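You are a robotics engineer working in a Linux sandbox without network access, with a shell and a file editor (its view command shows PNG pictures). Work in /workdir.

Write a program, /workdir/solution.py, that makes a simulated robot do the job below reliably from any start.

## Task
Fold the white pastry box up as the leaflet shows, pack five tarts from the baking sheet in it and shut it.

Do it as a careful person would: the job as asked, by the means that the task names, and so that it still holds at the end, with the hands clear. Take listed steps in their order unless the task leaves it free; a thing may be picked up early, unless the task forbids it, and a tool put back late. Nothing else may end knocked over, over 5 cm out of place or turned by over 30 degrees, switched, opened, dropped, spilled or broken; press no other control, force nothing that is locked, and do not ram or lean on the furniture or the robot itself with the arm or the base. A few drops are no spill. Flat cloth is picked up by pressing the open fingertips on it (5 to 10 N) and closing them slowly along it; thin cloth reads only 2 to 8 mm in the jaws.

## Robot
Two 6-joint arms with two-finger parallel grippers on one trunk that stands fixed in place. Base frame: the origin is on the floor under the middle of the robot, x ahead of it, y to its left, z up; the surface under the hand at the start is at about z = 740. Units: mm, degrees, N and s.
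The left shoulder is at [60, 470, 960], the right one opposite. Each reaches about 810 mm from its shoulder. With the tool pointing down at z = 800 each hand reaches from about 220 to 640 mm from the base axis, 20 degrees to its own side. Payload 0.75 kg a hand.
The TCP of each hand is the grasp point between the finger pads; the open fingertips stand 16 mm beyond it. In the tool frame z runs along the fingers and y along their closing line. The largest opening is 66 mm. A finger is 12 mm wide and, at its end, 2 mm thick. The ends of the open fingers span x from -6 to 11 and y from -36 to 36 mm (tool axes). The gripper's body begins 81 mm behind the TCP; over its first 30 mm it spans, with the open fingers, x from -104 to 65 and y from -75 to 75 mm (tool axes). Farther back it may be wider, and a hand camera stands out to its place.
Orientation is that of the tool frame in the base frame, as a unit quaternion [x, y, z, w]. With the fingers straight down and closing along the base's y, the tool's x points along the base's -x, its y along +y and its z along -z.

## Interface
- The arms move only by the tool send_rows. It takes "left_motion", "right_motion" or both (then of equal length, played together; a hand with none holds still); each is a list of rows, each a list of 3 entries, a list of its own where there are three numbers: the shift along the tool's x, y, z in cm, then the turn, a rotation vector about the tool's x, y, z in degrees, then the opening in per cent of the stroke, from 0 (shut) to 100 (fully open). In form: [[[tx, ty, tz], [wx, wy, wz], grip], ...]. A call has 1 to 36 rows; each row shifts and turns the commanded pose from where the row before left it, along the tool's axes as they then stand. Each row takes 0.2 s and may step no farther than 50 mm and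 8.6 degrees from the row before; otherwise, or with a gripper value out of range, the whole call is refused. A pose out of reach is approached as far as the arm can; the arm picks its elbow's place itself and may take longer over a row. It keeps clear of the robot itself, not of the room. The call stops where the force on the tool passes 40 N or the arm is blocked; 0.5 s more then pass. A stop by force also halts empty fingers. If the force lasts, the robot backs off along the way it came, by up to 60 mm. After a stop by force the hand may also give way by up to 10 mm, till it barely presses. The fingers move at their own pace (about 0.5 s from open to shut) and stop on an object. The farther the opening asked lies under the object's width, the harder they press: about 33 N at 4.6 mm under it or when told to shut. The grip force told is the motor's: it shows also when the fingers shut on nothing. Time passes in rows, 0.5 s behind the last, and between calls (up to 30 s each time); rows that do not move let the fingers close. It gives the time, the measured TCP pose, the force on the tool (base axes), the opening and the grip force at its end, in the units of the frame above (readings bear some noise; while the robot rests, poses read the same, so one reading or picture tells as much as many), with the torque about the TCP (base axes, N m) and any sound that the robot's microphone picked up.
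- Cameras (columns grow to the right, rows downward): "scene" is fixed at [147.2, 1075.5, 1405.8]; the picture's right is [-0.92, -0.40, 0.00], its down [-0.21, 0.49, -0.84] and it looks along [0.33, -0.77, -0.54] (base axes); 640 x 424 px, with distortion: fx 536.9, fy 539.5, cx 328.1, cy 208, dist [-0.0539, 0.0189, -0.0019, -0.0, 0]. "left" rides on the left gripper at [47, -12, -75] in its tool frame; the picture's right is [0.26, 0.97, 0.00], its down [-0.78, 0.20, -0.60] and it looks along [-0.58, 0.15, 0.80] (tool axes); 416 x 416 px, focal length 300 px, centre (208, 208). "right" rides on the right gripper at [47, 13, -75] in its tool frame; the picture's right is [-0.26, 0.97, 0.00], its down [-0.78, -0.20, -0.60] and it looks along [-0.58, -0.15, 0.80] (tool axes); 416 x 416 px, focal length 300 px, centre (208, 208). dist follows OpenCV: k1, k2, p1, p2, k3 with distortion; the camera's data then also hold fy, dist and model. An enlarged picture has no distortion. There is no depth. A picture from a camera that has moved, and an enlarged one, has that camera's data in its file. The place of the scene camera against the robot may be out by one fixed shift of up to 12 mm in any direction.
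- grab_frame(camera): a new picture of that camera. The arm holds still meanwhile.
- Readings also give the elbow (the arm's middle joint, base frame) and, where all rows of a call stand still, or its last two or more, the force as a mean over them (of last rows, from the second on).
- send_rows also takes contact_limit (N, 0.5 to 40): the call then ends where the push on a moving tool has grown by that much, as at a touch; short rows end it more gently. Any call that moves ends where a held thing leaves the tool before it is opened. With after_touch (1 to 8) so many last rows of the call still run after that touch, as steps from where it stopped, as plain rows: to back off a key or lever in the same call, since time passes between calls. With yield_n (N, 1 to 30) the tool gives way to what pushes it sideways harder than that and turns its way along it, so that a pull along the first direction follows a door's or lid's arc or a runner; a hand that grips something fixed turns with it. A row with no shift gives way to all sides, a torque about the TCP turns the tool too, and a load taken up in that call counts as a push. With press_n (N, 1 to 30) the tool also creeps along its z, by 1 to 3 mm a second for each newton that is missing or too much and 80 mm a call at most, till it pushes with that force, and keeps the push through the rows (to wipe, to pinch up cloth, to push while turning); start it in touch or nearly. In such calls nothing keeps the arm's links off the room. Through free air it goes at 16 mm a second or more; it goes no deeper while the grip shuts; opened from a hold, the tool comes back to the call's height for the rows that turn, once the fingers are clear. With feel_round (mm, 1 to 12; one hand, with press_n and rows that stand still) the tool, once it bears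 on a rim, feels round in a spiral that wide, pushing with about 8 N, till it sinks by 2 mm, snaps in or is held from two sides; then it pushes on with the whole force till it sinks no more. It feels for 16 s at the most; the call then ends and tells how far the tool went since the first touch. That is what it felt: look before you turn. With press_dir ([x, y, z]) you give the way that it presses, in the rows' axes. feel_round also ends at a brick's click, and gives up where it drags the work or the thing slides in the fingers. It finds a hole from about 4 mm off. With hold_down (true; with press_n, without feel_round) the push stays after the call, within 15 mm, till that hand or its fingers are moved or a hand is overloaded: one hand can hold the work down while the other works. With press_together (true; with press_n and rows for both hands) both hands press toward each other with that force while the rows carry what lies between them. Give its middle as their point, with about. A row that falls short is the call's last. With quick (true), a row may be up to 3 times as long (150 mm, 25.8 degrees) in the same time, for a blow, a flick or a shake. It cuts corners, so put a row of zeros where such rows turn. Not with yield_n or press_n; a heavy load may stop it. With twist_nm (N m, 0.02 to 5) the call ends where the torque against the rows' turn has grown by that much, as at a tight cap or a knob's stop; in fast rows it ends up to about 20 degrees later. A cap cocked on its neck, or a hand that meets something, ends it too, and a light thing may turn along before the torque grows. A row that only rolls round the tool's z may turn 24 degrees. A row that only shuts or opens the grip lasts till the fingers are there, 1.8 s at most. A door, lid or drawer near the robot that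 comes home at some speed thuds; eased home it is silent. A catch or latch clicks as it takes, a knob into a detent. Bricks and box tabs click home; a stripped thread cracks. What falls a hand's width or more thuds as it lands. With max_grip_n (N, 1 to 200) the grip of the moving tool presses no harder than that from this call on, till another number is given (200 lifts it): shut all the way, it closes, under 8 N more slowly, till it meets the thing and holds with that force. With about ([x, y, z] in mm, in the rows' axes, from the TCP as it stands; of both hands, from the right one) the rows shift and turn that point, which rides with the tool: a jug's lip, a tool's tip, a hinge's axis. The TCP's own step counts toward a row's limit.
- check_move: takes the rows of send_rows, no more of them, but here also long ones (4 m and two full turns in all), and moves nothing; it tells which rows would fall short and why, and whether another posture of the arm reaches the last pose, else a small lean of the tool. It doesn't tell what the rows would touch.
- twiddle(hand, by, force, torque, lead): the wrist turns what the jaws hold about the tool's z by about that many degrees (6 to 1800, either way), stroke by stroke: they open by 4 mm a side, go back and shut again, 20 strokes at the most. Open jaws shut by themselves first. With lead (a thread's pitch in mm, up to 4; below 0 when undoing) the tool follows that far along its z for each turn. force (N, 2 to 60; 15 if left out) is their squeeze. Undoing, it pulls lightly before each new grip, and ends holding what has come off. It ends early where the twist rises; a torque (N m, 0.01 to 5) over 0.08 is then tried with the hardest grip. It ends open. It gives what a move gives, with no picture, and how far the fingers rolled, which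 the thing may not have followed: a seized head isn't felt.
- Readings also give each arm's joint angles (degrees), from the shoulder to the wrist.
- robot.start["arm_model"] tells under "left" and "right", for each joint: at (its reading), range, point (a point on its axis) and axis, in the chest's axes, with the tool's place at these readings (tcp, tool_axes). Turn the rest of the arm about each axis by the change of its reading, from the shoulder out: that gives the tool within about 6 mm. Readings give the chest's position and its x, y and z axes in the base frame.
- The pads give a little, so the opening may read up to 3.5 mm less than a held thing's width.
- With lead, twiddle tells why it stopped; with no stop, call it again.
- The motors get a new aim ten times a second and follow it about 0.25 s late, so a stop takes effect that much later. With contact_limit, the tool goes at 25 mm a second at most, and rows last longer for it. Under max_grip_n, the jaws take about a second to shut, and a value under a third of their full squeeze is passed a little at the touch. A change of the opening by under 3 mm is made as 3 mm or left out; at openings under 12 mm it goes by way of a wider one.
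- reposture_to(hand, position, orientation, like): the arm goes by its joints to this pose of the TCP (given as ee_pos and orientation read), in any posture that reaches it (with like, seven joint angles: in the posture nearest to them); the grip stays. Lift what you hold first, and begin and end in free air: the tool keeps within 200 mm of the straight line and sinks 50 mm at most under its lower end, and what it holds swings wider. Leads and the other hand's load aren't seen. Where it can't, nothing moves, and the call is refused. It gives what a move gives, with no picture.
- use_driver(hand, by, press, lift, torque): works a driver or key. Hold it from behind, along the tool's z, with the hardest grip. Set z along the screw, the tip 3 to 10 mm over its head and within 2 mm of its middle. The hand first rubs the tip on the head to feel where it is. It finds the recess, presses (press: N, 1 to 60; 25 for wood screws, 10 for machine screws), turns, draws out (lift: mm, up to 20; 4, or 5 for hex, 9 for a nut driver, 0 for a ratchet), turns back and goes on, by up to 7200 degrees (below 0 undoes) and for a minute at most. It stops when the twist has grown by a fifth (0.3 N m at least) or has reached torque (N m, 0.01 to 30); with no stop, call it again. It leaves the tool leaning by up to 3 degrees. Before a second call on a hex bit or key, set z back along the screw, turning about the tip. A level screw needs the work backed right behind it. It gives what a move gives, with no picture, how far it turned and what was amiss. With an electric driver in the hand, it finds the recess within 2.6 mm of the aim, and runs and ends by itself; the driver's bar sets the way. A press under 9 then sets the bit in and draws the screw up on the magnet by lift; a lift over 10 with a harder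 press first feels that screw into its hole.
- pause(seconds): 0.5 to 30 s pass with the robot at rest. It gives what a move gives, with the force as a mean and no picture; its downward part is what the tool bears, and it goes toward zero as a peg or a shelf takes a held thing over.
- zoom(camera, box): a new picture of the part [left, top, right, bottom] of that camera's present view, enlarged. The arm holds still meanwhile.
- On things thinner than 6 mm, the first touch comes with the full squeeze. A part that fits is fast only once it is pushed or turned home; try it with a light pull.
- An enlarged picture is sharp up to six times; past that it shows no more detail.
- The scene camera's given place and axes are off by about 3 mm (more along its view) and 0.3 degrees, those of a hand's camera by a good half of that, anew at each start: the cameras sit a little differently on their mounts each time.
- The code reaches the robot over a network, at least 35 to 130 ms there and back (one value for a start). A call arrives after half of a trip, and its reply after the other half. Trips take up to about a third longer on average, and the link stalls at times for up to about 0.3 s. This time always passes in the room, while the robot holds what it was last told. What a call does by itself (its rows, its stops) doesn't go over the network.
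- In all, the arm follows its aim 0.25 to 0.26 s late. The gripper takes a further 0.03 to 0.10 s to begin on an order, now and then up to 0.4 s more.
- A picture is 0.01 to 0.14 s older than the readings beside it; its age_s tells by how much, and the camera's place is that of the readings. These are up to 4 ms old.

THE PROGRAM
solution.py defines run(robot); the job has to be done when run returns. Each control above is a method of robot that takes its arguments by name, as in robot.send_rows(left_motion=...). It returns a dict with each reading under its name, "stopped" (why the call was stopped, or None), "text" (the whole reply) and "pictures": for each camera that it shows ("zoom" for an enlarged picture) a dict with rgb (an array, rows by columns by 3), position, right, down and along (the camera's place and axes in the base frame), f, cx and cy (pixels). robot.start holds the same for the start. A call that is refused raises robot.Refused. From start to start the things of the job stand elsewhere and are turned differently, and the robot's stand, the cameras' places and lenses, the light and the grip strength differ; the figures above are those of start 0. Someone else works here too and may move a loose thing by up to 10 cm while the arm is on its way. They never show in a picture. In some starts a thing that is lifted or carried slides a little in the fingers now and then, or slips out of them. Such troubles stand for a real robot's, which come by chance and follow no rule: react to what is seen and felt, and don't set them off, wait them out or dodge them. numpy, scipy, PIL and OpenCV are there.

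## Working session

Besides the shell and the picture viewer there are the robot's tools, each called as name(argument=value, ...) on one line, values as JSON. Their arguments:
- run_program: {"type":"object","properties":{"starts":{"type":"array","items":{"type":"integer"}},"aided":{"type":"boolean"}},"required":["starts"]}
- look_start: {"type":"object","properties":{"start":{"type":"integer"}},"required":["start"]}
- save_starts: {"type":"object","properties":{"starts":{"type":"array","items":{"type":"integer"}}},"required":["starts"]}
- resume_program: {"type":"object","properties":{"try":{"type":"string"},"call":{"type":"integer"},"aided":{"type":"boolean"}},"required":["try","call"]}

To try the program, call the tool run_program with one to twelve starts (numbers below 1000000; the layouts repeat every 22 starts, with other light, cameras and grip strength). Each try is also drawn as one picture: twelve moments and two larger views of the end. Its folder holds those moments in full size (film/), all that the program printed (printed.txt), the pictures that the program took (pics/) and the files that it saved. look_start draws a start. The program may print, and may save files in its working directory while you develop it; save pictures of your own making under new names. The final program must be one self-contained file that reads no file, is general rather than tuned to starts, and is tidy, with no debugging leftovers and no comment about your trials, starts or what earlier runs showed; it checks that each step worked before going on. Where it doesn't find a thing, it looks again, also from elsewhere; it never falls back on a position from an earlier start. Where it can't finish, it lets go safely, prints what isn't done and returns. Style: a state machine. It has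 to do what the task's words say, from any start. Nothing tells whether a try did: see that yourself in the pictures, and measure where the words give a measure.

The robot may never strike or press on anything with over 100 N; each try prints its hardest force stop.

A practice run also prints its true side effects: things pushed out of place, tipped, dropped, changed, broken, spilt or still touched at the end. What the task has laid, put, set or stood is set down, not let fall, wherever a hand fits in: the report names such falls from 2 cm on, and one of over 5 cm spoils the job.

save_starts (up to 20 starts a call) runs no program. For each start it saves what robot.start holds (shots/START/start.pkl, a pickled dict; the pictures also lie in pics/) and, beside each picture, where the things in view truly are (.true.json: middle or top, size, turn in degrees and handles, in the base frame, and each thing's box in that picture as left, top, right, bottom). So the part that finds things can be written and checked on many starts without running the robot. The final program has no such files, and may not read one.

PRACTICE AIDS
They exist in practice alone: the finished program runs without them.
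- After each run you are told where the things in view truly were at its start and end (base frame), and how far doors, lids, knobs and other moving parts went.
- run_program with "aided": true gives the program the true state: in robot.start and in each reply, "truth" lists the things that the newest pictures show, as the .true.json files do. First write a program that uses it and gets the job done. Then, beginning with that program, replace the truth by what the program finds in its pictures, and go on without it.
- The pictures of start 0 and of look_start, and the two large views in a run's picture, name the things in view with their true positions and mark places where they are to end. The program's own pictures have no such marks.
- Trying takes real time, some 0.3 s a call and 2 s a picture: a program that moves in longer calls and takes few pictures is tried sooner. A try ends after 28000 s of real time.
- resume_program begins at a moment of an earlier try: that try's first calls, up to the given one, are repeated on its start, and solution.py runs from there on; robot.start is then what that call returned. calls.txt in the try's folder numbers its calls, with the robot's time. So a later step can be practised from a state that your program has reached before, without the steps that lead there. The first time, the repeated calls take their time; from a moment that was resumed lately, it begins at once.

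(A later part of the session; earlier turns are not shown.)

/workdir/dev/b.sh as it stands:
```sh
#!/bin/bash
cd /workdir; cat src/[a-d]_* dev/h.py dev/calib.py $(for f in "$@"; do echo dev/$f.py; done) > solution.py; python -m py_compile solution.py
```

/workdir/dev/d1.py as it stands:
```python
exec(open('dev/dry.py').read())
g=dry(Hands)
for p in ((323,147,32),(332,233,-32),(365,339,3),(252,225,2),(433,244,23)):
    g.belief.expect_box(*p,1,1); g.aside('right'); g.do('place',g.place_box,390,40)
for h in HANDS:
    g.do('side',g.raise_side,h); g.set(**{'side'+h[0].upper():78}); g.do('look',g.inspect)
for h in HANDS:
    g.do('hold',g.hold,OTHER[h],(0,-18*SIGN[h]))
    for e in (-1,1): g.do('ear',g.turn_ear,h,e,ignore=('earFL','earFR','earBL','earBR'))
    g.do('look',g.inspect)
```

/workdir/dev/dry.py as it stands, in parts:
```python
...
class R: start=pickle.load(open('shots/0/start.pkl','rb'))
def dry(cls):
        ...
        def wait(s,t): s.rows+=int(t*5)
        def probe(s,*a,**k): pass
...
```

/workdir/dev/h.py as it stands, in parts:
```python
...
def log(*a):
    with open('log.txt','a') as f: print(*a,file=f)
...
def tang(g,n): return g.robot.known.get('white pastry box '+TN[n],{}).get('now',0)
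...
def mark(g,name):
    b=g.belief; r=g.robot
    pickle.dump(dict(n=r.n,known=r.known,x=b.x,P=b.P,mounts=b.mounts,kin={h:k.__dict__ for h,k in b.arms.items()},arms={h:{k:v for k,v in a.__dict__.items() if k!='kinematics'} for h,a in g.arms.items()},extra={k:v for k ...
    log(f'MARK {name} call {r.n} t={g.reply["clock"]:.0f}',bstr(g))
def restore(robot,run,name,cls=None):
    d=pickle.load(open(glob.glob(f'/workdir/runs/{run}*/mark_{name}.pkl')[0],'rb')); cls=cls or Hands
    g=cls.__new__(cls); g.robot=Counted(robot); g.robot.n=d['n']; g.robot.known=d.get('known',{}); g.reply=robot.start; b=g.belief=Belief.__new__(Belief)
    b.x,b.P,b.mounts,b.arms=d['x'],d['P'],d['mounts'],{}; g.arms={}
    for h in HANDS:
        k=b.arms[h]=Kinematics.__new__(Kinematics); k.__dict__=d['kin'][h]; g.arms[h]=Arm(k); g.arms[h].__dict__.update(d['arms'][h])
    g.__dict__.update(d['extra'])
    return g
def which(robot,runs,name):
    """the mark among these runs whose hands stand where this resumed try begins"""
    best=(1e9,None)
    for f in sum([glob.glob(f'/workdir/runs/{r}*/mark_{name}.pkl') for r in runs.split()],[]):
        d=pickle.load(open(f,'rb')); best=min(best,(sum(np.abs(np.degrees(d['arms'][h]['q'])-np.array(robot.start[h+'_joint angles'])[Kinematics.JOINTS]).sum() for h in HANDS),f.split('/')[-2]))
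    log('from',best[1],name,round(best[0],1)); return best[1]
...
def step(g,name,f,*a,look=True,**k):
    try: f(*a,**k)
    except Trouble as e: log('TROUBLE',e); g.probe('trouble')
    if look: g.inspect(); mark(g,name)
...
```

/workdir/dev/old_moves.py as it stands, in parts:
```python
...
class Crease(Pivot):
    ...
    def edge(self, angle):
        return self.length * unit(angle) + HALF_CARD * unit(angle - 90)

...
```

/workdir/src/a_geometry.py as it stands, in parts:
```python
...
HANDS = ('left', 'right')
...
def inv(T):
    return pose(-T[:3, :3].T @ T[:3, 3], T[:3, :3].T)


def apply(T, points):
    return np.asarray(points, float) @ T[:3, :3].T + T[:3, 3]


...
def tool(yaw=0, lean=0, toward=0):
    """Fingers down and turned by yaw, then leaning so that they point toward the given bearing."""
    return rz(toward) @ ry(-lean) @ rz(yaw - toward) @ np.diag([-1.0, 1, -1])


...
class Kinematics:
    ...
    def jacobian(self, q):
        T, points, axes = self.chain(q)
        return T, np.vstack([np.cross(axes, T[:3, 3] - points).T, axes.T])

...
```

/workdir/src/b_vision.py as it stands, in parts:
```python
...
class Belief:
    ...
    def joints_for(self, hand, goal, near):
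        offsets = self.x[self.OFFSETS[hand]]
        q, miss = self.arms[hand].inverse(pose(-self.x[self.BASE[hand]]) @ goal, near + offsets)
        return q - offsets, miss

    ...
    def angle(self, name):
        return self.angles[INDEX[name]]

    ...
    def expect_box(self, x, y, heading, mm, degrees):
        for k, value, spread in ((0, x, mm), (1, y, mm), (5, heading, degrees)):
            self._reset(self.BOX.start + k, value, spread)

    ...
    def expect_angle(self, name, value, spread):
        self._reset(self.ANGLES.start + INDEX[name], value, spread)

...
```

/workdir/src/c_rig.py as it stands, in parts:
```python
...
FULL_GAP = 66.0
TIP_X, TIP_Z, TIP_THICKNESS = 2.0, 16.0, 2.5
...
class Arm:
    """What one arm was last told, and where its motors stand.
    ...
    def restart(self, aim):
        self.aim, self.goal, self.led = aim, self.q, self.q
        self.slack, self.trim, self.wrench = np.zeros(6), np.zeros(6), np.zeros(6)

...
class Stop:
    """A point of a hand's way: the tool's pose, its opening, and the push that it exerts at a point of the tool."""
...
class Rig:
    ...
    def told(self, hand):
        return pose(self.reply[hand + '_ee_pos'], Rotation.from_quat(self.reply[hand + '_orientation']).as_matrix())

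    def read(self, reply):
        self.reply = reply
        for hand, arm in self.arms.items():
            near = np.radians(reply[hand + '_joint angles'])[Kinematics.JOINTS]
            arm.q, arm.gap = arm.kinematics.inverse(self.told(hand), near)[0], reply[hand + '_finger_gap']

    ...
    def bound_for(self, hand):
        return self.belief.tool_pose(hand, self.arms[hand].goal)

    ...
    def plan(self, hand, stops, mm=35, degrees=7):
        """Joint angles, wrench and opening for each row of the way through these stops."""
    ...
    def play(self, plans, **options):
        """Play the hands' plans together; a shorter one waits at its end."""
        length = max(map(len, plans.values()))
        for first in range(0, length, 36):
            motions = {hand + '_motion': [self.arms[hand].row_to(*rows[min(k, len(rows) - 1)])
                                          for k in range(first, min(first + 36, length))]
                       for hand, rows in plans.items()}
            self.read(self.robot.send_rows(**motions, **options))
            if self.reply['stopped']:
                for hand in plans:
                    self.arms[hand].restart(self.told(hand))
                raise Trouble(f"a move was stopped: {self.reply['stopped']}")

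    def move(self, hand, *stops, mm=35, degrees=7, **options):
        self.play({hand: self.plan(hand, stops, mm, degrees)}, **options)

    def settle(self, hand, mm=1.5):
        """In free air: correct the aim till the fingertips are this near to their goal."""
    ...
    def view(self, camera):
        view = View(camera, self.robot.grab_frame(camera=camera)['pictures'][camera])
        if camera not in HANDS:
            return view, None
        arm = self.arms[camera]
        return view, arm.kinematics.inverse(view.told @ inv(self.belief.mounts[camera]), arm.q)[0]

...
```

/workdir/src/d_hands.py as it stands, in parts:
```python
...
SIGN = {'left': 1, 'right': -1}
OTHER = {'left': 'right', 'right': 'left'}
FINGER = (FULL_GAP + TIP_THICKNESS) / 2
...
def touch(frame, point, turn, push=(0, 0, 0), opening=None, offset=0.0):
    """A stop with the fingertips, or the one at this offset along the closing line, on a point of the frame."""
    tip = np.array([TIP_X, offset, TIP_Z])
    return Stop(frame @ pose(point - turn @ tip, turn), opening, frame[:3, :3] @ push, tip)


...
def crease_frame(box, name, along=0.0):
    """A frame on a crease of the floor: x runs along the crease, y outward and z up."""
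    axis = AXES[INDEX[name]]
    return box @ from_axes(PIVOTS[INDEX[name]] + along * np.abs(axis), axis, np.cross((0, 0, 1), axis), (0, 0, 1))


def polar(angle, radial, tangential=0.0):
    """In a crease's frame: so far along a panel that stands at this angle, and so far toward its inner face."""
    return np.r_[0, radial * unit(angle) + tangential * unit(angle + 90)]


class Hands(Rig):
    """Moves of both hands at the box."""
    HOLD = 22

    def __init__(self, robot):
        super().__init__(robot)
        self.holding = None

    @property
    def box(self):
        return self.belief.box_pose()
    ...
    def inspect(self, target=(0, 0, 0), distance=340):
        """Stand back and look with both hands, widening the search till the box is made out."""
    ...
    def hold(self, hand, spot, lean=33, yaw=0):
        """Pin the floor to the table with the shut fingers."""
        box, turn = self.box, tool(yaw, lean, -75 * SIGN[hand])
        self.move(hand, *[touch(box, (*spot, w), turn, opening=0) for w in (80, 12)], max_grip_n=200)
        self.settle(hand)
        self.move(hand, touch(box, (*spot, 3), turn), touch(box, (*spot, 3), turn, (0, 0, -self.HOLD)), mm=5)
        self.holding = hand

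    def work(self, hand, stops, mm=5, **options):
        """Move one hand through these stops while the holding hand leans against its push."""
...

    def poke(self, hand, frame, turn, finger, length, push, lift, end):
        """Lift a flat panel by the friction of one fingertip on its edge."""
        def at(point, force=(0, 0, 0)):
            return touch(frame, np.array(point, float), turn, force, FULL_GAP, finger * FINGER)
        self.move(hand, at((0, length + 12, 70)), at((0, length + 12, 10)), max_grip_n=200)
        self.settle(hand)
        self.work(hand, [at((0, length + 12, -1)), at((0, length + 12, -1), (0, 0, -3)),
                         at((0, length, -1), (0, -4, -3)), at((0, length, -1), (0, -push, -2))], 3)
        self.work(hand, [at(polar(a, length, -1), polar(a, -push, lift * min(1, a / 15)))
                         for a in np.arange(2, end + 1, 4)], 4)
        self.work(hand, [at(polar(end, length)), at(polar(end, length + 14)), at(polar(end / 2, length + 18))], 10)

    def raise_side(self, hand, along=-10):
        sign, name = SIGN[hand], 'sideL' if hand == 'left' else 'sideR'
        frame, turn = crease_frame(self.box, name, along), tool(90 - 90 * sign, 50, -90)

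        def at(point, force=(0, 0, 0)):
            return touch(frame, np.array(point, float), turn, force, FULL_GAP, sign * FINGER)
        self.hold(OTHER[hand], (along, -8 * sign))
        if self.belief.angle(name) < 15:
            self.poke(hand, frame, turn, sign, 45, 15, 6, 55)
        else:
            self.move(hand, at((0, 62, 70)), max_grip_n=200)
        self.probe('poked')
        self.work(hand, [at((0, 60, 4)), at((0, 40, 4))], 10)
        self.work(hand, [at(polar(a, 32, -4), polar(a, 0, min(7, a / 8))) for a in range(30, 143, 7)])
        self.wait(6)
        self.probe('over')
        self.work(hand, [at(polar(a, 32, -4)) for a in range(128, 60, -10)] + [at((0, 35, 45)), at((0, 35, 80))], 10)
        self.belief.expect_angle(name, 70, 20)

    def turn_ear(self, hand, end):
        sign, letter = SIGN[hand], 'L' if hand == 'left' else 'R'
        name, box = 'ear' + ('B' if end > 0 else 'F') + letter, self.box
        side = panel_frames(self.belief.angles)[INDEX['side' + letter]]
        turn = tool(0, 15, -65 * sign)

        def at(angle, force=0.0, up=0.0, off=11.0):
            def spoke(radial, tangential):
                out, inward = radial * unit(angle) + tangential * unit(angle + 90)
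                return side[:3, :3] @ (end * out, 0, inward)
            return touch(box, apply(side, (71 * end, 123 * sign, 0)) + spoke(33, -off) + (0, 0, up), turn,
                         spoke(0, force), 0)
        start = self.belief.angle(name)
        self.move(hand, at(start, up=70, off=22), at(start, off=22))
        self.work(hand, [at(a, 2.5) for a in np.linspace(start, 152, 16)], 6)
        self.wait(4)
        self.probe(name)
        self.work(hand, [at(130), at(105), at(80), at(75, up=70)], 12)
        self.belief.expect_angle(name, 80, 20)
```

View /workdir/start0/pics/000_scene.png

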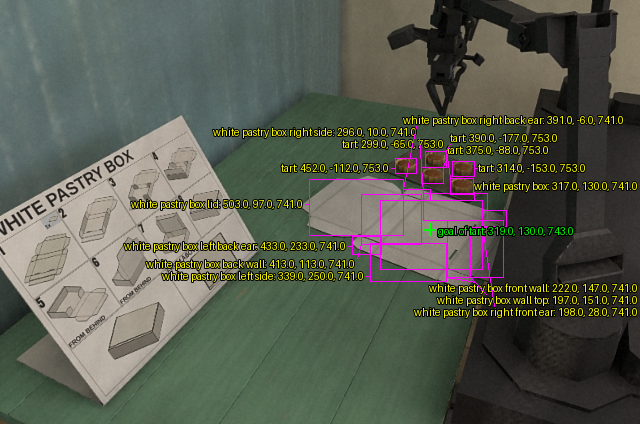

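View /workdir/dev/leaf.png

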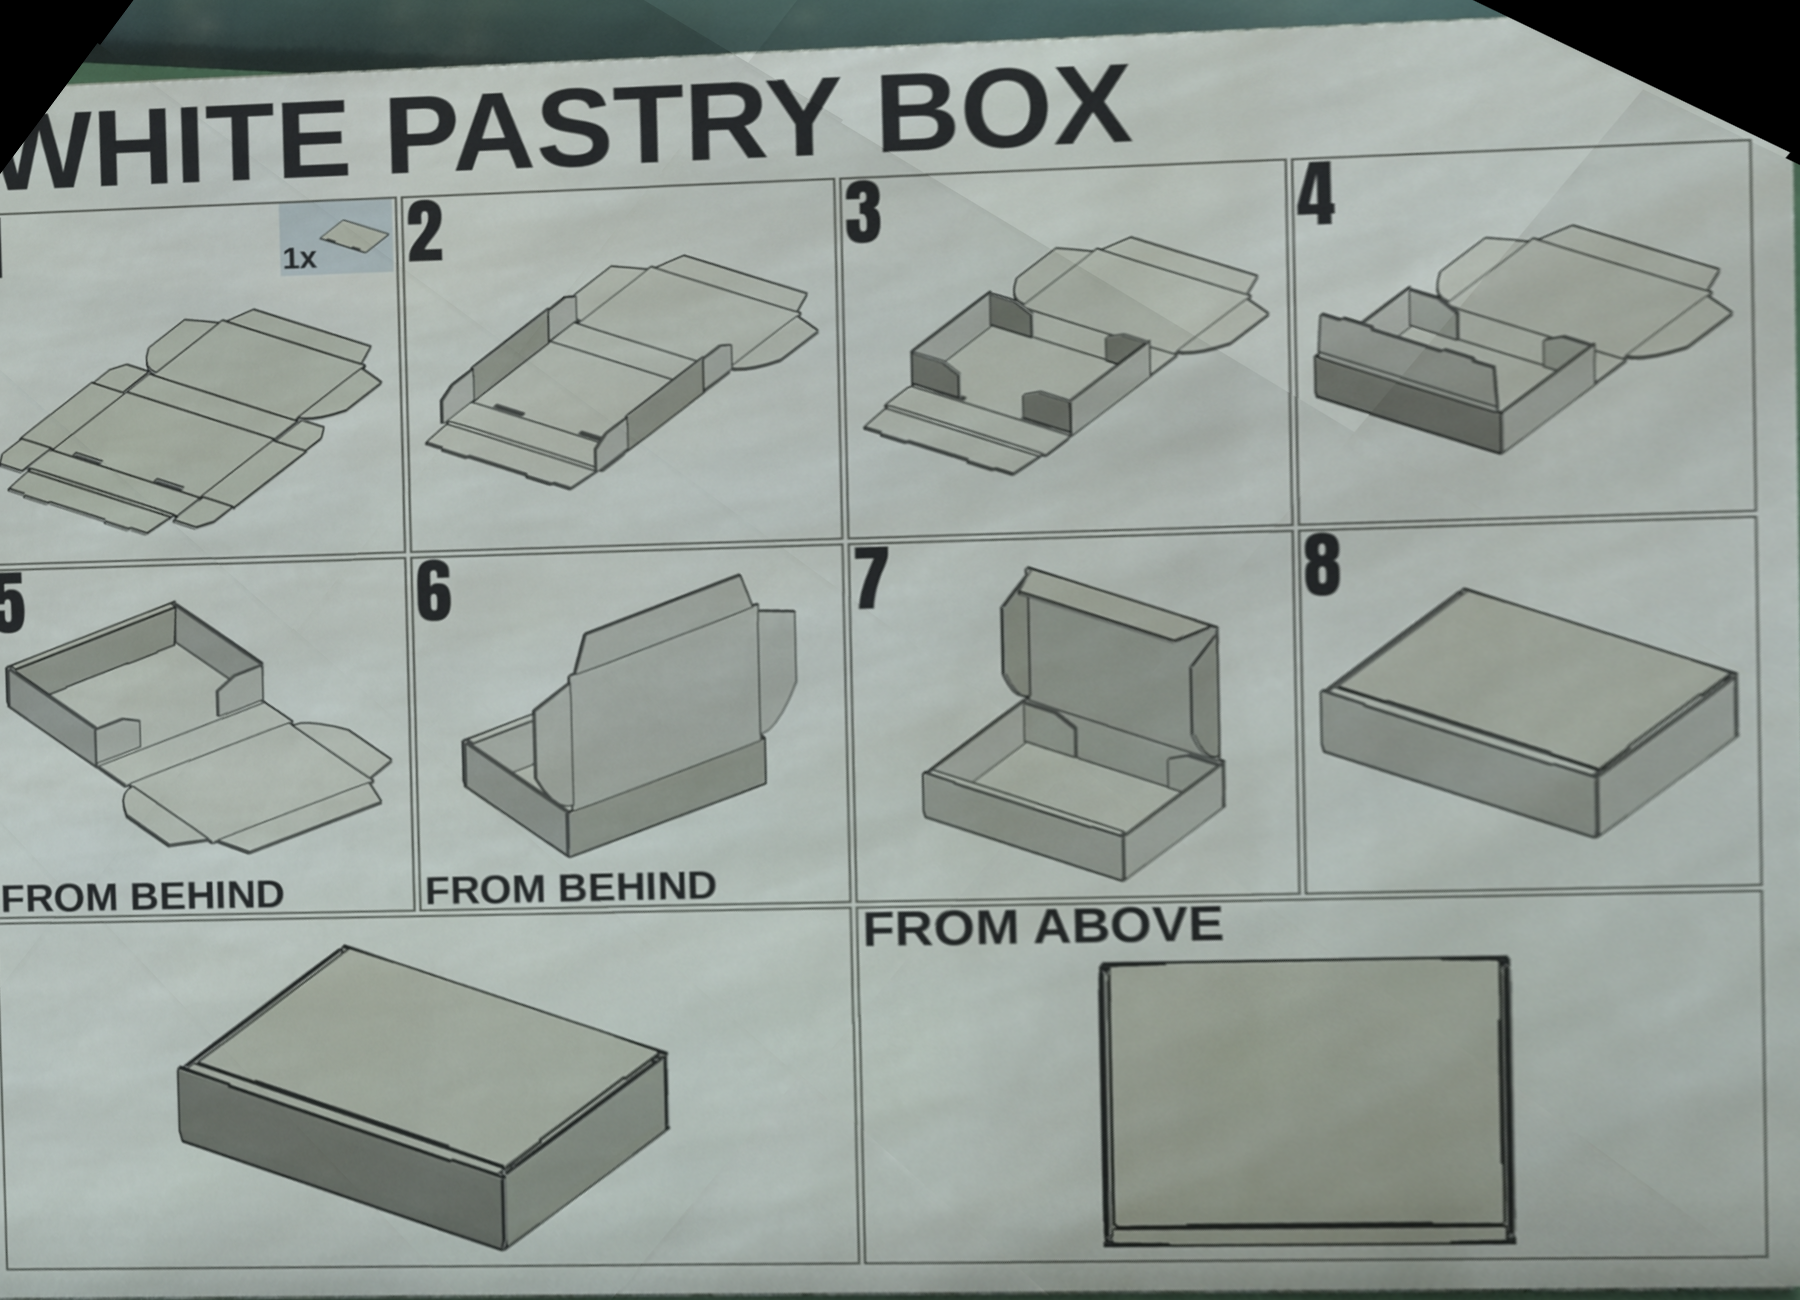

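```bash
cd /workdir && python - <<'E'
s=open('src/c_rig.py').read()
s=s.replace("""                for hand in plans:
                    self.arms[hand].restart(self.told(hand))""","""                for hand, arm in self.arms.items():
                    arm.restart(self.told(hand))""")
open('src/c_rig.py','w').write(s)
E
cat > dev/e17.py <<'E'
O=[]
def flush(*a): log(*a,*O); O.clear()
def gaps(g): return ' gap'+'/'.join(f"{np.linalg.norm(g.arms[h].aim[:3,3]-g.told(h)[:3,3]):.0f}" for h in HANDS)
def rec(g,h,frame,off,name,tag=''):
    T=inv(frame)@g.at(h); p=apply(T,(TIP_X,off,16)); F=frame[:3,:3].T@np.array(g.reply[h+'_wrist_force']); H=apply(inv(frame)@g.at(OTHER[h]),(TIP_X,0,16)); g.robot.grab_frame(camera=h)
    O.append(f'[{tag}a{tang(g,name):.1f} tip{p[1]:.1f},{p[2]:.1f} F{F[1]:.0f},{F[2]:.0f} H{H[1]:.0f}{gaps(g)}]'); return tang(g,name)
def both(g,h,stops,mm,hold=22):
    rows=g.plan(h,stops,mm); o=OTHER[h]; arm,place=g.arms[o],g.bound_for(o); n=len(rows); O.append(f'n{n}')
    g.play({h:rows,o:[(arm.goal,Stop(place,push=np.r_[-0.6*w[:2],-np.interp(k,[0,3,n-4,n-1],[14,hold,hold,12])]).wrench,0) for k,(_,w,_) in enumerate(rows)]})
def vpoke(g,h,name,along,L,P,end,roll=9,lift=6):
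    s=SIGN[h]; frame=crease_frame(g.box,name,along); turn=tool(90-90*s,roll,-90); off=s*33
    def at(point,force=(0,0,0)): return touch(frame,np.array(point,float),turn,force,66,off)
    g.move(h,at((0,L+5,70)),at((0,L+5,10)),max_grip_n=200); g.settle(h)
    g.move(h,at((0,L+5,-1)),at((0,L+5,-1),(0,0,-4)),mm=4); rec(g,h,frame,off,name,'land ')
    stops=[at((0,L,-1),(0,-7,-4)),at((0,L,-1),(0,-P,-3)),at((0,L,-1),(0,-P,-1))]
    stops+=[at(polar(a,L,-1),(0,-P*np.interp(a,[20,56],[1,.65]),np.interp(a,[0,12,25,45,60],[0,lift*.6,lift*.5,-1,-3]))) for a in list(range(3,19,3))+list(range(22,end+1,5))]
    stops+=[at(polar(end,L+6)),at(polar(end-10,L+18))]
    both(g,h,stops,7); a=rec(g,h,frame,off,name,'rest '); flush(name,roll,P); return a
@guarded
def run(robot):
    g=restore(robot,which(robot,'032','cal'),'cal'); SHOT[0]=0; g.HOLD=12
    for h in HANDS:
        name='side'+h[0].upper()
        def f():
            g.hold(OTHER[h],(-10,-35*SIGN[h]))
            for i in range(2):
                if vpoke(g,h,name,-10,45,16,57)>15: break
        try: f()
        except Trouble as e: flush(e)
        g.view('scene'); g.belief.expect_angle(name,tang(g,name),2); g.inspect(); mark(g,name)
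E
dev/b.sh e17
```

```text
(no output)
```

resume_program(try="032_start15", call=76, aided=true)

```text
start 15: the program ran to its end; ended at 141 s after 25 calls; force stops 0; side effects: tart sheet was pushed out of place; picture: runs/036_start15/film.png
truly, at the start (base frame, mm): white pastry box middle [338.0, 277.0, 741.0], turned -87.0 degrees; tart middle [497.0, -5.0, 753.0], turned 136.0 degrees; white pastry box inside top [339.0, 277.0, 743.0], turned -87.0 degrees; tart middle [357.0, -37.0, 753.0], turned -104.0 degrees; tart middle [387.0, -121.0, 753.0], turned -64.0 degrees; tart middle [412.0, 21.0, 753.0], turned 176.0 degrees; tart middle [442.0, -63.0, 753.0], turned -144.0 degrees; baking sheet middle [413.0, -35.0, 744.0], turned 136.0 degrees; white pastry box right side middle [345.0, 156.0, 741.0], turned to 0.0 degrees (shut 90.0, open 0.0); white pastry box back wall middle [434.0, 283.0, 741.0], turned to -0.0 degrees (shut 90.0, open 0.0); white pastry box front wall middle [241.0, 272.0, 741.0], turned to -0.0 degrees (shut 90.0, open 0.0); white pastry box right back ear middle [441.0, 162.0, 741.0], turned to 0.0 degrees (shut 90.0, open 0.0); white pastry box right front ear middle [246.0, 150.0, 741.0], turned to -0.0 degrees (shut 90.0, open 0.0); white pastry box wall top middle [215.0, 270.0, 741.0], turned to -0.0 degrees (shut 90.0, open 0.0); white pastry box inner wall middle [190.0, 269.0, 741.0], turned to 0.0 degrees (shut 90.0, open 0.0); white pastry box left side middle [330.0, 399.0, 741.0], turned to 0.0 degrees (shut 90.0, open 0.0)
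truly, at the end (base frame, mm): white pastry box middle [385.0, 36.0, 741.0], turned -87.0 degrees; tart middle [480.0, -332.0, 753.0], turned 137.0 degrees; white pastry box inside top [387.0, 36.0, 743.0], turned -87.0 degrees; tart middle [340.0, -365.0, 753.0], turned -103.0 degrees; tart middle [394.0, -307.0, 753.0], turned 177.0 degrees; tart middle [426.0, -391.0, 753.0], turned -143.0 degrees; white pastry box left front ear middle [280.0, 148.0, 754.0], turned to 0.3 degrees (shut 90.0, open 0.0); white pastry box right front ear middle [292.0, -90.0, 742.0], turned to 0.2 degrees (shut 90.0, open 0.0); white pastry box left side middle [379.0, 153.0, 754.0], turned to 34.2 degrees (shut 90.0, open 0.0); white pastry box right side middle [391.0, -86.0, 742.0], turned to 0.6 degrees (shut 90.0, open 0.0); white pastry box front wall middle [288.0, 31.0, 742.0], turned to 0.1 degrees (shut 90.0, open 0.0); white pastry box wall top middle [263.0, 30.0, 742.0], turned to 0.0 degrees (shut 90.0, open 0.0); white pastry box inner wall middle [237.0, 29.0, 742.0], turned to 0.0 degrees (shut 90.0, open 0.0); white pastry box left back ear middle [475.0, 158.0, 754.0], turned to 0.2 degrees (shut 90.0, open 0.0); white pastry box right back ear middle [487.0, -81.0, 742.0], turned to 0.2 degrees (shut 90.0, open 0.0); white pastry box back wall middle [482.0, 41.0, 741.0], turned to -0.0 degrees (shut 90.0, open 0.0)
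truly, parts that move: white pastry box right side turns from 90 (shut) to 0 (open) degrees: 0 at the start, 0 to 0.6 on the way, 0.6 at the end; white pastry box back wall turns from 90 (shut) to 0 (open) degrees: -0 at the start, -0 to 0.1 on the way, -0 at the end; white pastry box front wall turns from 90 (shut) to 0 (open) degrees: -0 at the start, -0 to 0.1 on the way, 0.1 at the end; white pastry box right back ear turns from 90 (shut) to 0 (open) degrees: 0 at the start, 0 to 0.3 on the way, 0.2 at the end; white pastry box right front ear turns from 90 (shut) to 0 (open) degrees: -0 at the start, -0 to 0.2 on the way, 0.2 at the end; white pastry box wall top turns from 90 (shut) to 0 (open) degrees: -0 at the start, -0 to -0 on the way, 0 at the end; white pastry box inner wall turns from 90 (shut) to 0 (open) degrees: 0 at the start, 0 to 0 on the way, 0 at the end; white pastry box left side turns from 90 (shut) to 0 (open) degrees: 0 at the start, 0 to 34.3 on the way, 34.2 at the end
```

```bash
cd /workdir; cat $(ls -d runs/* | tail -1)/log.txt
```

```text
from 032_start15 cal 0.7
sideL 9 16 [land a0.3 tip50.8,-2.4 F0,9 H-135 gap1/21] n29 [rest a34.3 tip42.4,47.4 F-9,-4 H-137 gap15/20]
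MARK sideL call 89 t=124 box[388.  30.   2.][385,32,2] sideL=34
   >> 96 ['stopped in row 9 (right hand): the arm was blocked (hand on something outside); the commanded pose is now the measured one']
a move was stopped: stopped in row 9 (right hand): the arm was blocked (hand on something outside); the commanded pose is now the measured one [land a0.3 tip50.9,-1.4 F-2,10 H-135 gap16/1] n29
MARK sideR call 101 t=140 box[388.  34.   3.][385,36,3] sideL=34
```

```bash
cd /workdir && cat > dev/d2.py <<'E'
exec(open('dev/dry.py').read())
np.set_printoptions(precision=2)
g=dry(Hands)
for by in (40,0):
  g.belief.expect_box(390,by,0,1,1)
  for h in HANDS:
    s=SIGN[h]; frame=crease_frame(g.box,'side'+h[0].upper(),-10)
    for lean in (0,9,20,30,40,50):
        st=touch(frame,np.array([0,45,-1.]),tool(90-90*s,lean,-90),offset=33*s); q,m=g.belief.joints_for(h,st.place,g.arms[h].q)
        T,J=g.arms[h].kinematics.jacobian(q); r=T[:3,:3]@(2,33*s,16); Jp=J[:3]+np.cross(J[3:].T,r).T; R=frame[:3,:3]
        C=R.T@Jp@np.diag(1/Arm.STIFFNESS)@Jp.T@R; K=np.linalg.inv(C); gap=J[:3]@np.diag(1/Arm.STIFFNESS)@Jp.T@R@(0,-1,0)
        fr=np.abs(np.linalg.inv(Jp@np.diag(1/Arm.STIFFNESS)@Jp.T)@Jp).dot(np.radians([.2,.7,.4,.2,.3,.2]))
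        print(by,h,lean,'gap/N',np.linalg.norm(gap).round(2),'Cy',C[1],'Czz',C[2,2].round(2),'Ky',K[1],'Kzz',K[2,2].round(2),np.degrees(q).round())
E
python dev/d2.py
```

```text
40 left 0 gap/N 4.62 Cy [ 1.96  4.24 -0.28] Czz 0.9 Ky [-0.18  0.33  0.22] Kzz 1.35 [45. 38. 94.  0. 48. 45.]
40 left 9 gap/N 4.31 Cy [ 1.73  4.01 -0.51] Czz 0.89 Ky [-0.22  0.39  0.36] Kzz 1.55 [ 41.  35. 101.  11.  39.  33.]
40 left 20 gap/N 3.88 Cy [ 1.67  3.55 -0.65] Czz 0.94 Ky [-0.3   0.53  0.55] Kzz 1.76 [ 37.  32. 108.  31.  32.  12.]
40 left 30 gap/N 3.79 Cy [ 1.84  3.35 -0.72] Czz 1.01 Ky [-0.44  0.7   0.73] Kzz 1.84 [ 33.  31. 113.  55.  31. -14.]
40 left 40 gap/N 3.8 Cy [ 1.83  3.37 -0.88] Czz 1.17 Ky [-0.5   0.78  0.81] Kzz 1.75 [ 28.  32. 117.  76.  36. -38.]
40 left 50 gap/N 3.62 Cy [ 1.66  3.23 -0.97] Czz 1.4 Ky [-0.45  0.77  0.74] Kzz 1.49 [ 24.  35. 119.  89.  45. -55.]
40 right 0 gap/N 5.2 Cy [-2.81  4.41 -0.36] Czz 1.15 Ky [0.22 0.38 0.23] Kzz 1.05 [51. 47. 76.  0. 57. 51.]
40 right 9 gap/N 4.93 Cy [-2.54  4.28 -0.63] Czz 1.14 Ky [0.24 0.43 0.35] Kzz 1.2 [49. 43. 84.  8. 46. 43.]
40 right 20 gap/N 4.45 Cy [-2.26  3.85 -0.83] Czz 1.21 Ky [0.31 0.56 0.53] Kzz 1.38 [45. 39. 94. 24. 36. 27.]
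40 right 30 gap/N 4.12 Cy [-2.3   3.44 -0.87] Czz 1.28 Ky [0.44 0.77 0.72] Kzz 1.5 [ 42.  37. 100.  47.  31.   3.]
40 right 40 gap/N 4.13 Cy [-2.42  3.36 -0.97] Czz 1.41 Ky [0.6  0.99 0.89] Kzz 1.54 [ 38.  37. 106.  73.  32. -25.]
40 right 50 gap/N 4.03 Cy [-2.28  3.31 -1.11] Czz 1.66 Ky [0.61 1.02 0.9 ] Kzz 1.42 [ 35.  38. 110.  93.  39. -46.]
0 left 0 gap/N 4.91 Cy [ 2.38  4.34 -0.32] Czz 1.02 Ky [-0.2   0.36  0.22] Kzz 1.19 [48. 42. 86.  0. 52. 48.]
0 left 9 gap/N 4.62 Cy [ 2.12  4.16 -0.57] Czz 1.01 Ky [-0.23  0.41  0.35] Kzz 1.37 [45. 38. 93.  9. 42. 39.]
0 left 20 gap/N 4.15 Cy [ 1.94  3.7  -0.74] Czz 1.07 Ky [-0.31  0.54  0.54] Kzz 1.56 [ 41.  35. 101.  28.  33.  19.]
0 left 30 gap/N 3.94 Cy [ 2.07  3.38 -0.79] Czz 1.13 Ky [-0.44  0.74  0.73] Kzz 1.67 [ 37.  34. 107.  52.  30.  -6.]
0 left 40 gap/N 3.97 Cy [ 2.12  3.37 -0.93] Czz 1.28 Ky [-0.56  0.88  0.86] Kzz 1.65 [ 33.  34. 112.  76.  34. -32.]
0 left 50 gap/N 3.82 Cy [ 1.95  3.28 -1.05] Czz 1.52 Ky [-0.53  0.88  0.82] Kzz 1.46 [ 29.  36. 115.  92.  42. -51.]
0 right 0 gap/N 4.9 Cy [-2.38  4.34 -0.32] Czz 1.02 Ky [0.2  0.36 0.22] Kzz 1.19 [48. 42. 86.  0. 52. 48.]
0 right 9 gap/N 4.62 Cy [-2.12  4.16 -0.57] Czz 1.01 Ky [0.23 0.41 0.35] Kzz 1.37 [45. 38. 93.  9. 42. 39.]
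0 right 20 gap/N 4.14 Cy [-1.94  3.7  -0.74] Czz 1.06 Ky [0.31 0.54 0.55] Kzz 1.56 [ 41.  35. 101.  28.  33.  19.]
0 right 30 gap/N 3.94 Cy [-2.07  3.38 -0.79] Czz 1.13 Ky [0.45 0.74 0.73] Kzz 1.67 [ 37.  34. 107.  52.  30.  -6.]
0 right 40 gap/N 3.96 Cy [-2.12  3.37 -0.93] Czz 1.28 Ky [0.56 0.89 0.86] Kzz 1.65 [ 33.  34. 112.  76.  34. -32.]
0 right 50 gap/N 3.82 Cy [-1.95  3.28 -1.05] Czz 1.52 Ky [0.53 0.88 0.82] Kzz 1.46 [ 29.  36. 115.  92.  42. -51.]
```

```bash
cd /workdir && python - <<'E'
s=open('src/d_hands.py').read()
a=s.index("    def poke("); b=s.index("    def turn_ear(")
s=s[:a]+'''    def poke(self, hand, frame, turn, finger, length, push, lift, end):
        """Lift a flat panel by the friction of one open fingertip on its edge."""
        def at(point, force=(0, 0, 0)):
            return touch(frame, np.array(point, float), turn, force, FULL_GAP, finger * FULL_GAP / 2)
        self.move(hand, at((0, length + 5, 70)), at((0, length + 5, 10)), max_grip_n=200)
        self.settle(hand)
        self.move(hand, at((0, length + 5, -1)), at((0, length + 5, -1), (0, 0, -4)), mm=4)
        stops = [at((0, length, -1), force) for force in ((0, -0.5 * push, -4), (0, -push, -3), (0, -push, -1))]
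        for a in np.r_[3:19:3, 22:end + 1:5]:
            force = (0, -push * np.interp(a, (25, 60), (1, 0.7)), lift * np.interp(a, (0, 12, 25, 50), (0, 1, 1, 0)))
            stops.append(at(polar(a, length, -1), force))
        self.work(hand, stops + [at(polar(end, length + 6)), at(polar(end - 10, length + 18))], 9)

    def raise_side(self, hand, along=-10):
        sign, name = SIGN[hand], 'sideL' if hand == 'left' else 'sideR'
        frame, turn = crease_frame(self.box, name, along), tool(90 - 90 * sign, 50, -90)

        def at(point, force=(0, 0, 0)):
            return touch(frame, np.array(point, float), turn, force, FULL_GAP, sign * FINGER)
        if self.belief.angle(name) < 15:
            self.hold(OTHER[hand], (along, -35 * sign))
            self.poke(hand, frame, tool(90 - 90 * sign, 9, -90), sign, 45, 12, 4.5, 57)
            self.probe('poked')
        else:
            self.hold(OTHER[hand], (along, -35 * sign))
        self.move(hand, at((0, 66, 50)), max_grip_n=200)
        self.work(hand, [at((0, 60, 6)), at((0, 40, 6))], 12)
        self.work(hand, [at(polar(a, 32, -4), polar(a, 0, min(7, a / 8))) for a in range(30, 143, 7)])
        self.wait(6)
        self.probe('over')
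        self.work(hand, [at(polar(a, 32, -4)) for a in range(128, 60, -10)] + [at((0, 35, 45)), at((0, 35, 80))], 10)
        self.belief.expect_angle(name, 50, 26)

'''+s[b:]
s=s.replace("HOLD = 22","HOLD = 20")
open('src/d_hands.py','w').write(s)
E
cat > dev/e18.py <<'E'
@guarded
def run(robot):
    g=restore(robot,which(robot,'032','cal'),'cal')
    for h in HANDS: step(g,'side'+h[0].upper(),g.raise_side,h)
    for h in HANDS:
        def f():
            g.hold(OTHER[h],(0,-18*SIGN[h]))
            for e in (-1,1): g.turn_ear(h,e)
        step(g,'ears'+h[0].upper(),f)
E
sed -i 's/^for p in .*/for p in ((323,147,32),):/' dev/d1.py; python dev/d1.py; dev/b.sh e18
```

```text
place [91] hands=62@78 
side [136] hands=61@54 card=14@12rfloor 
look [16] 
side [136] -jstep=-17@63r hands=61@54 card=8@12lsideL 
look [16] card=13@1lsideL 
hold [19] card=9@12rsideR 
ear [74] hands=35@36 card=9@11rsideR 
ear [72] hands=33@36 card=9@9rsideR 
look [14] hands=56@7 
hold [19] card=8@12learFL 
ear [74] hands=35@36 card=9@11lsideL 
ear [72] hands=33@36 card=9@9lsideL 
look [14] hands=56@7 
```

resume_program(try="032_start15", call=76, aided=true)

```text
start 15: the program ran to its end; ended at 212 s after 55 calls; force stops 1, the hardest at 47 N; side effects: tart sheet was pushed out of place; tart box left front ear is still touched; picture: runs/037_start15/film.png
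truly, at the start (base frame, mm): white pastry box middle [338.0, 277.0, 741.0], turned -87.0 degrees; tart middle [497.0, -5.0, 753.0], turned 136.0 degrees; white pastry box inside top [339.0, 277.0, 743.0], turned -87.0 degrees; tart middle [357.0, -37.0, 753.0], turned -104.0 degrees; tart middle [387.0, -121.0, 753.0], turned -64.0 degrees; tart middle [412.0, 21.0, 753.0], turned 176.0 degrees; tart middle [442.0, -63.0, 753.0], turned -144.0 degrees; baking sheet middle [413.0, -35.0, 744.0], turned 136.0 degrees; white pastry box right side middle [345.0, 156.0, 741.0], turned to 0.0 degrees (shut 90.0, open 0.0); white pastry box back wall middle [434.0, 283.0, 741.0], turned to -0.0 degrees (shut 90.0, open 0.0); white pastry box front wall middle [241.0, 272.0, 741.0], turned to -0.0 degrees (shut 90.0, open 0.0); white pastry box right back ear middle [441.0, 162.0, 741.0], turned to 0.0 degrees (shut 90.0, open 0.0); white pastry box right front ear middle [246.0, 150.0, 741.0], turned to -0.0 degrees (shut 90.0, open 0.0); white pastry box wall top middle [215.0, 270.0, 741.0], turned to -0.0 degrees (shut 90.0, open 0.0); white pastry box inner wall middle [190.0, 269.0, 741.0], turned to 0.0 degrees (shut 90.0, open 0.0); white pastry box left side middle [330.0, 399.0, 741.0], turned to 0.0 degrees (shut 90.0, open 0.0)
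truly, at the end (base frame, mm): white pastry box middle [294.0, 42.0, 841.0], turned -145.0 degrees; tart middle [480.0, -332.0, 753.0], turned 137.0 degrees; white pastry box inside top [294.0, 40.0, 842.0], turned -145.0 degrees; tart middle [372.0, -449.0, 753.0], turned -63.0 degrees; tart middle [394.0, -307.0, 753.0], turned 177.0 degrees; white pastry box left front ear middle [276.0, 151.0, 934.0], turned to 15.4 degrees (shut 90.0, open 0.0); white pastry box left side middle [330.0, 69.0, 943.0], turned to 59.8 degrees (shut 90.0, open 0.0); white pastry box left back ear middle [378.0, -14.0, 949.0], turned to -0.8 degrees (shut 90.0, open 0.0); white pastry box front wall middle [247.0, 126.0, 835.0], turned to -1.0 degrees (shut 90.0, open 0.0); white pastry box wall top middle [234.0, 149.0, 833.0], turned to -0.3 degrees (shut 90.0, open 0.0); white pastry box back wall middle [342.0, -42.0, 846.0], turned to -0.9 degrees (shut 90.0, open 0.0); white pastry box inner wall middle [222.0, 171.0, 831.0], turned to 0.3 degrees (shut 90.0, open 0.0); white pastry box lid middle [388.0, -121.0, 851.0], turned to -0.2 degrees (shut 90.0, open 0.0); white pastry box left lid wing middle [440.0, -88.0, 944.0], turned to 0.2 degrees (shut 90.0, open 0.0); white pastry box right back ear middle [276.0, -83.0, 770.0], turned to -10.7 degrees (shut 90.0, open 0.0); white pastry box right side middle [231.0, 1.0, 769.0], turned to 83.2 degrees (shut 90.0, open 0.0)
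truly, parts that move: white pastry box right side turns from 90 (shut) to 0 (open) degrees: 0 at the start, 0 to 145.3 on the way, 83.2 at the end; white pastry box back wall turns from 90 (shut) to 0 (open) degrees: -0 at the start, -0.9 to 1.3 on the way, -0.9 at the end; white pastry box front wall turns from 90 (shut) to 0 (open) degrees: -0 at the start, -2.3 to 0.2 on the way, -1 at the end; white pastry box right back ear turns from 90 (shut) to 0 (open) degrees: 0 at the start, -25.7 to 0.3 on the way, -10.7 at the end; white pastry box right front ear turns from 90 (shut) to 0 (open) degrees: -0 at the start, -25.7 to 0.2 on the way, -10.7 at the end; white pastry box wall top turns from 90 (shut) to 0 (open) degrees: -0 at the start, -0.3 to 0.7 on the way, -0.3 at the end; white pastry box inner wall turns from 90 (shut) to 0 (open) degrees: 0 at the start, 0 to 1.2 on the way, 0.3 at the end; white pastry box left side turns from 90 (shut) to 0 (open) degrees: 0 at the start, 0 to 140.8 on the way, 59.8 at the end
```

```bash
cd /workdir; cat $(ls -d runs/* | tail -1)/log.txt; cat dev/sheet.py
```

```text
from 032_start15 cal 0.7
  1 poked [386,35,2] sideL=33 l:lag[ 0.2  0.8 -0.6] F[ 7. -7. -4.] g66 r:lag[0.7 2.3 0.8] F[ 3.  5. 23.] g0
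  2 over [386,35,2] sideL=141 earFL=-13 earBL=-13 l:lag[ 9.2  8.5 -0.7] F[-4.  6. 10.] g65 r:lag[0.9 2.7 0.9] F[ 4.  0. 23.] g0
MARK sideL call 95 t=144 box[384.  26.   3.][381,28,3] sideL=82
  5 poked [377,28,1] sideL=82 sideR=41 earFL=-1 earBL=-1 l:lag[ 3.5 -0.8  1.6] F[ 3. -2. 23.] g0 r:lag[-0.1 -0.3 -1.9] F[ 9. 11. -4.] g66
  6 over [377,28,1] sideR=145 earFR=-26 earBR=-26 l:lag[ 3.5 -0.8  1.6] F[ 2.  2. 23.] g0 r:lag[ 13.8 -11.4  -1.1] F[-5. -7. 10.] g65
MARK sideR call 114 t=183 box[374.  33.   1.][371,35,1] sideL=82 sideR=85(seen 11) earFR=-11(seen 0) earBR=-11(seen 0)
  9 earFL [388,19,-3,tilt1] sideL=105 sideR=85 earFL=13 earFR=-11 earBR=-11 l:lag[20.7 -1.6  6.6] F[-17.   8.  10.] g0 r:lag[-16.   16.1   0.4] F[ 5. -1. 26.] g0
   >> 123 ['stopped in row 10 (right hand): the force on the tool passed its limit at 47 N (the readings are from after the stop); the commanded pose is now the measured one']
TROUBLE a move was stopped: stopped in row 10 (right hand): the force on the tool passed its limit at 47 N (the readings are from after the stop); the commanded pose is now the measured one
  10 trouble [377,26,1,tilt4] sideL=99 earFL=2 l:lag[0. 0. 0.] F[-2.  0.  2.] g0 r:lag[0. 0. 0.] F[-2. -1.  2.] g0
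Traceback (most recent call last):
  File "solution.py", line 924, in run
    try: f(robot)
         ~^^^^^^^
  File "solution.py", line 966, in run
    step(g,'ears'+h[0].upper(),f)
    ~~~~^^^^^^^^^^^^^^^^^^^^^^^^^
  File "solution.py", line 921, in step
    if look: g.inspect(); mark(g,name)
             ~~~~~~~~~^^
  File "solution.py", line 742, in inspect
    raise Trouble('the box is not in sight')
<run_path>.Trouble: the box is not in sight

import sys,glob,cv2,numpy as np
# sheet.py run pattern cols width [indices]
d=sorted(glob.glob(f'runs/{sys.argv[1]}*'))[-1]; fs=sorted(glob.glob(f'{d}/{sys.argv[2]}*.jpg'),key=lambda f:int(''.join(c for c in f.split('/')[-1] if c.isdigit()))); c=int(sys.argv[3]); w=int(sys.argv[4])
if len(sys.argv)>5:
    keep=[int(x) for x in sys.argv[5:]]; fs=[f for f in fs if int(''.join(c for c in f.split('/')[-1] if c.isdigit())) in keep]
ims=[cv2.imread(f) for f in fs]; ims=[cv2.resize(i,(w,int(i.shape[0]*w/i.shape[1])),interpolation=cv2.INTER_AREA) for i in ims]; h=max(i.shape[0] for i in ims)
W=np.zeros((h*((len(ims)+c-1)//c),w*c,3),np.uint8)
for k,(i,f) in enumerate(zip(ims,fs)):
    if 'fit' in f.split('/')[-1]: cv2.putText(i,f.split('/')[-1][3:-4],(5,15),0,.5,(0,255,255),1)
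    W[k//c*h:k//c*h+i.shape[0],k%c*w:k%c*w+w]=i
cv2.imwrite('dev/v.png',W)
```

```bash
cd /workdir && python dev/sheet.py 037 '*' 4 400
```

```text
(no output)
```

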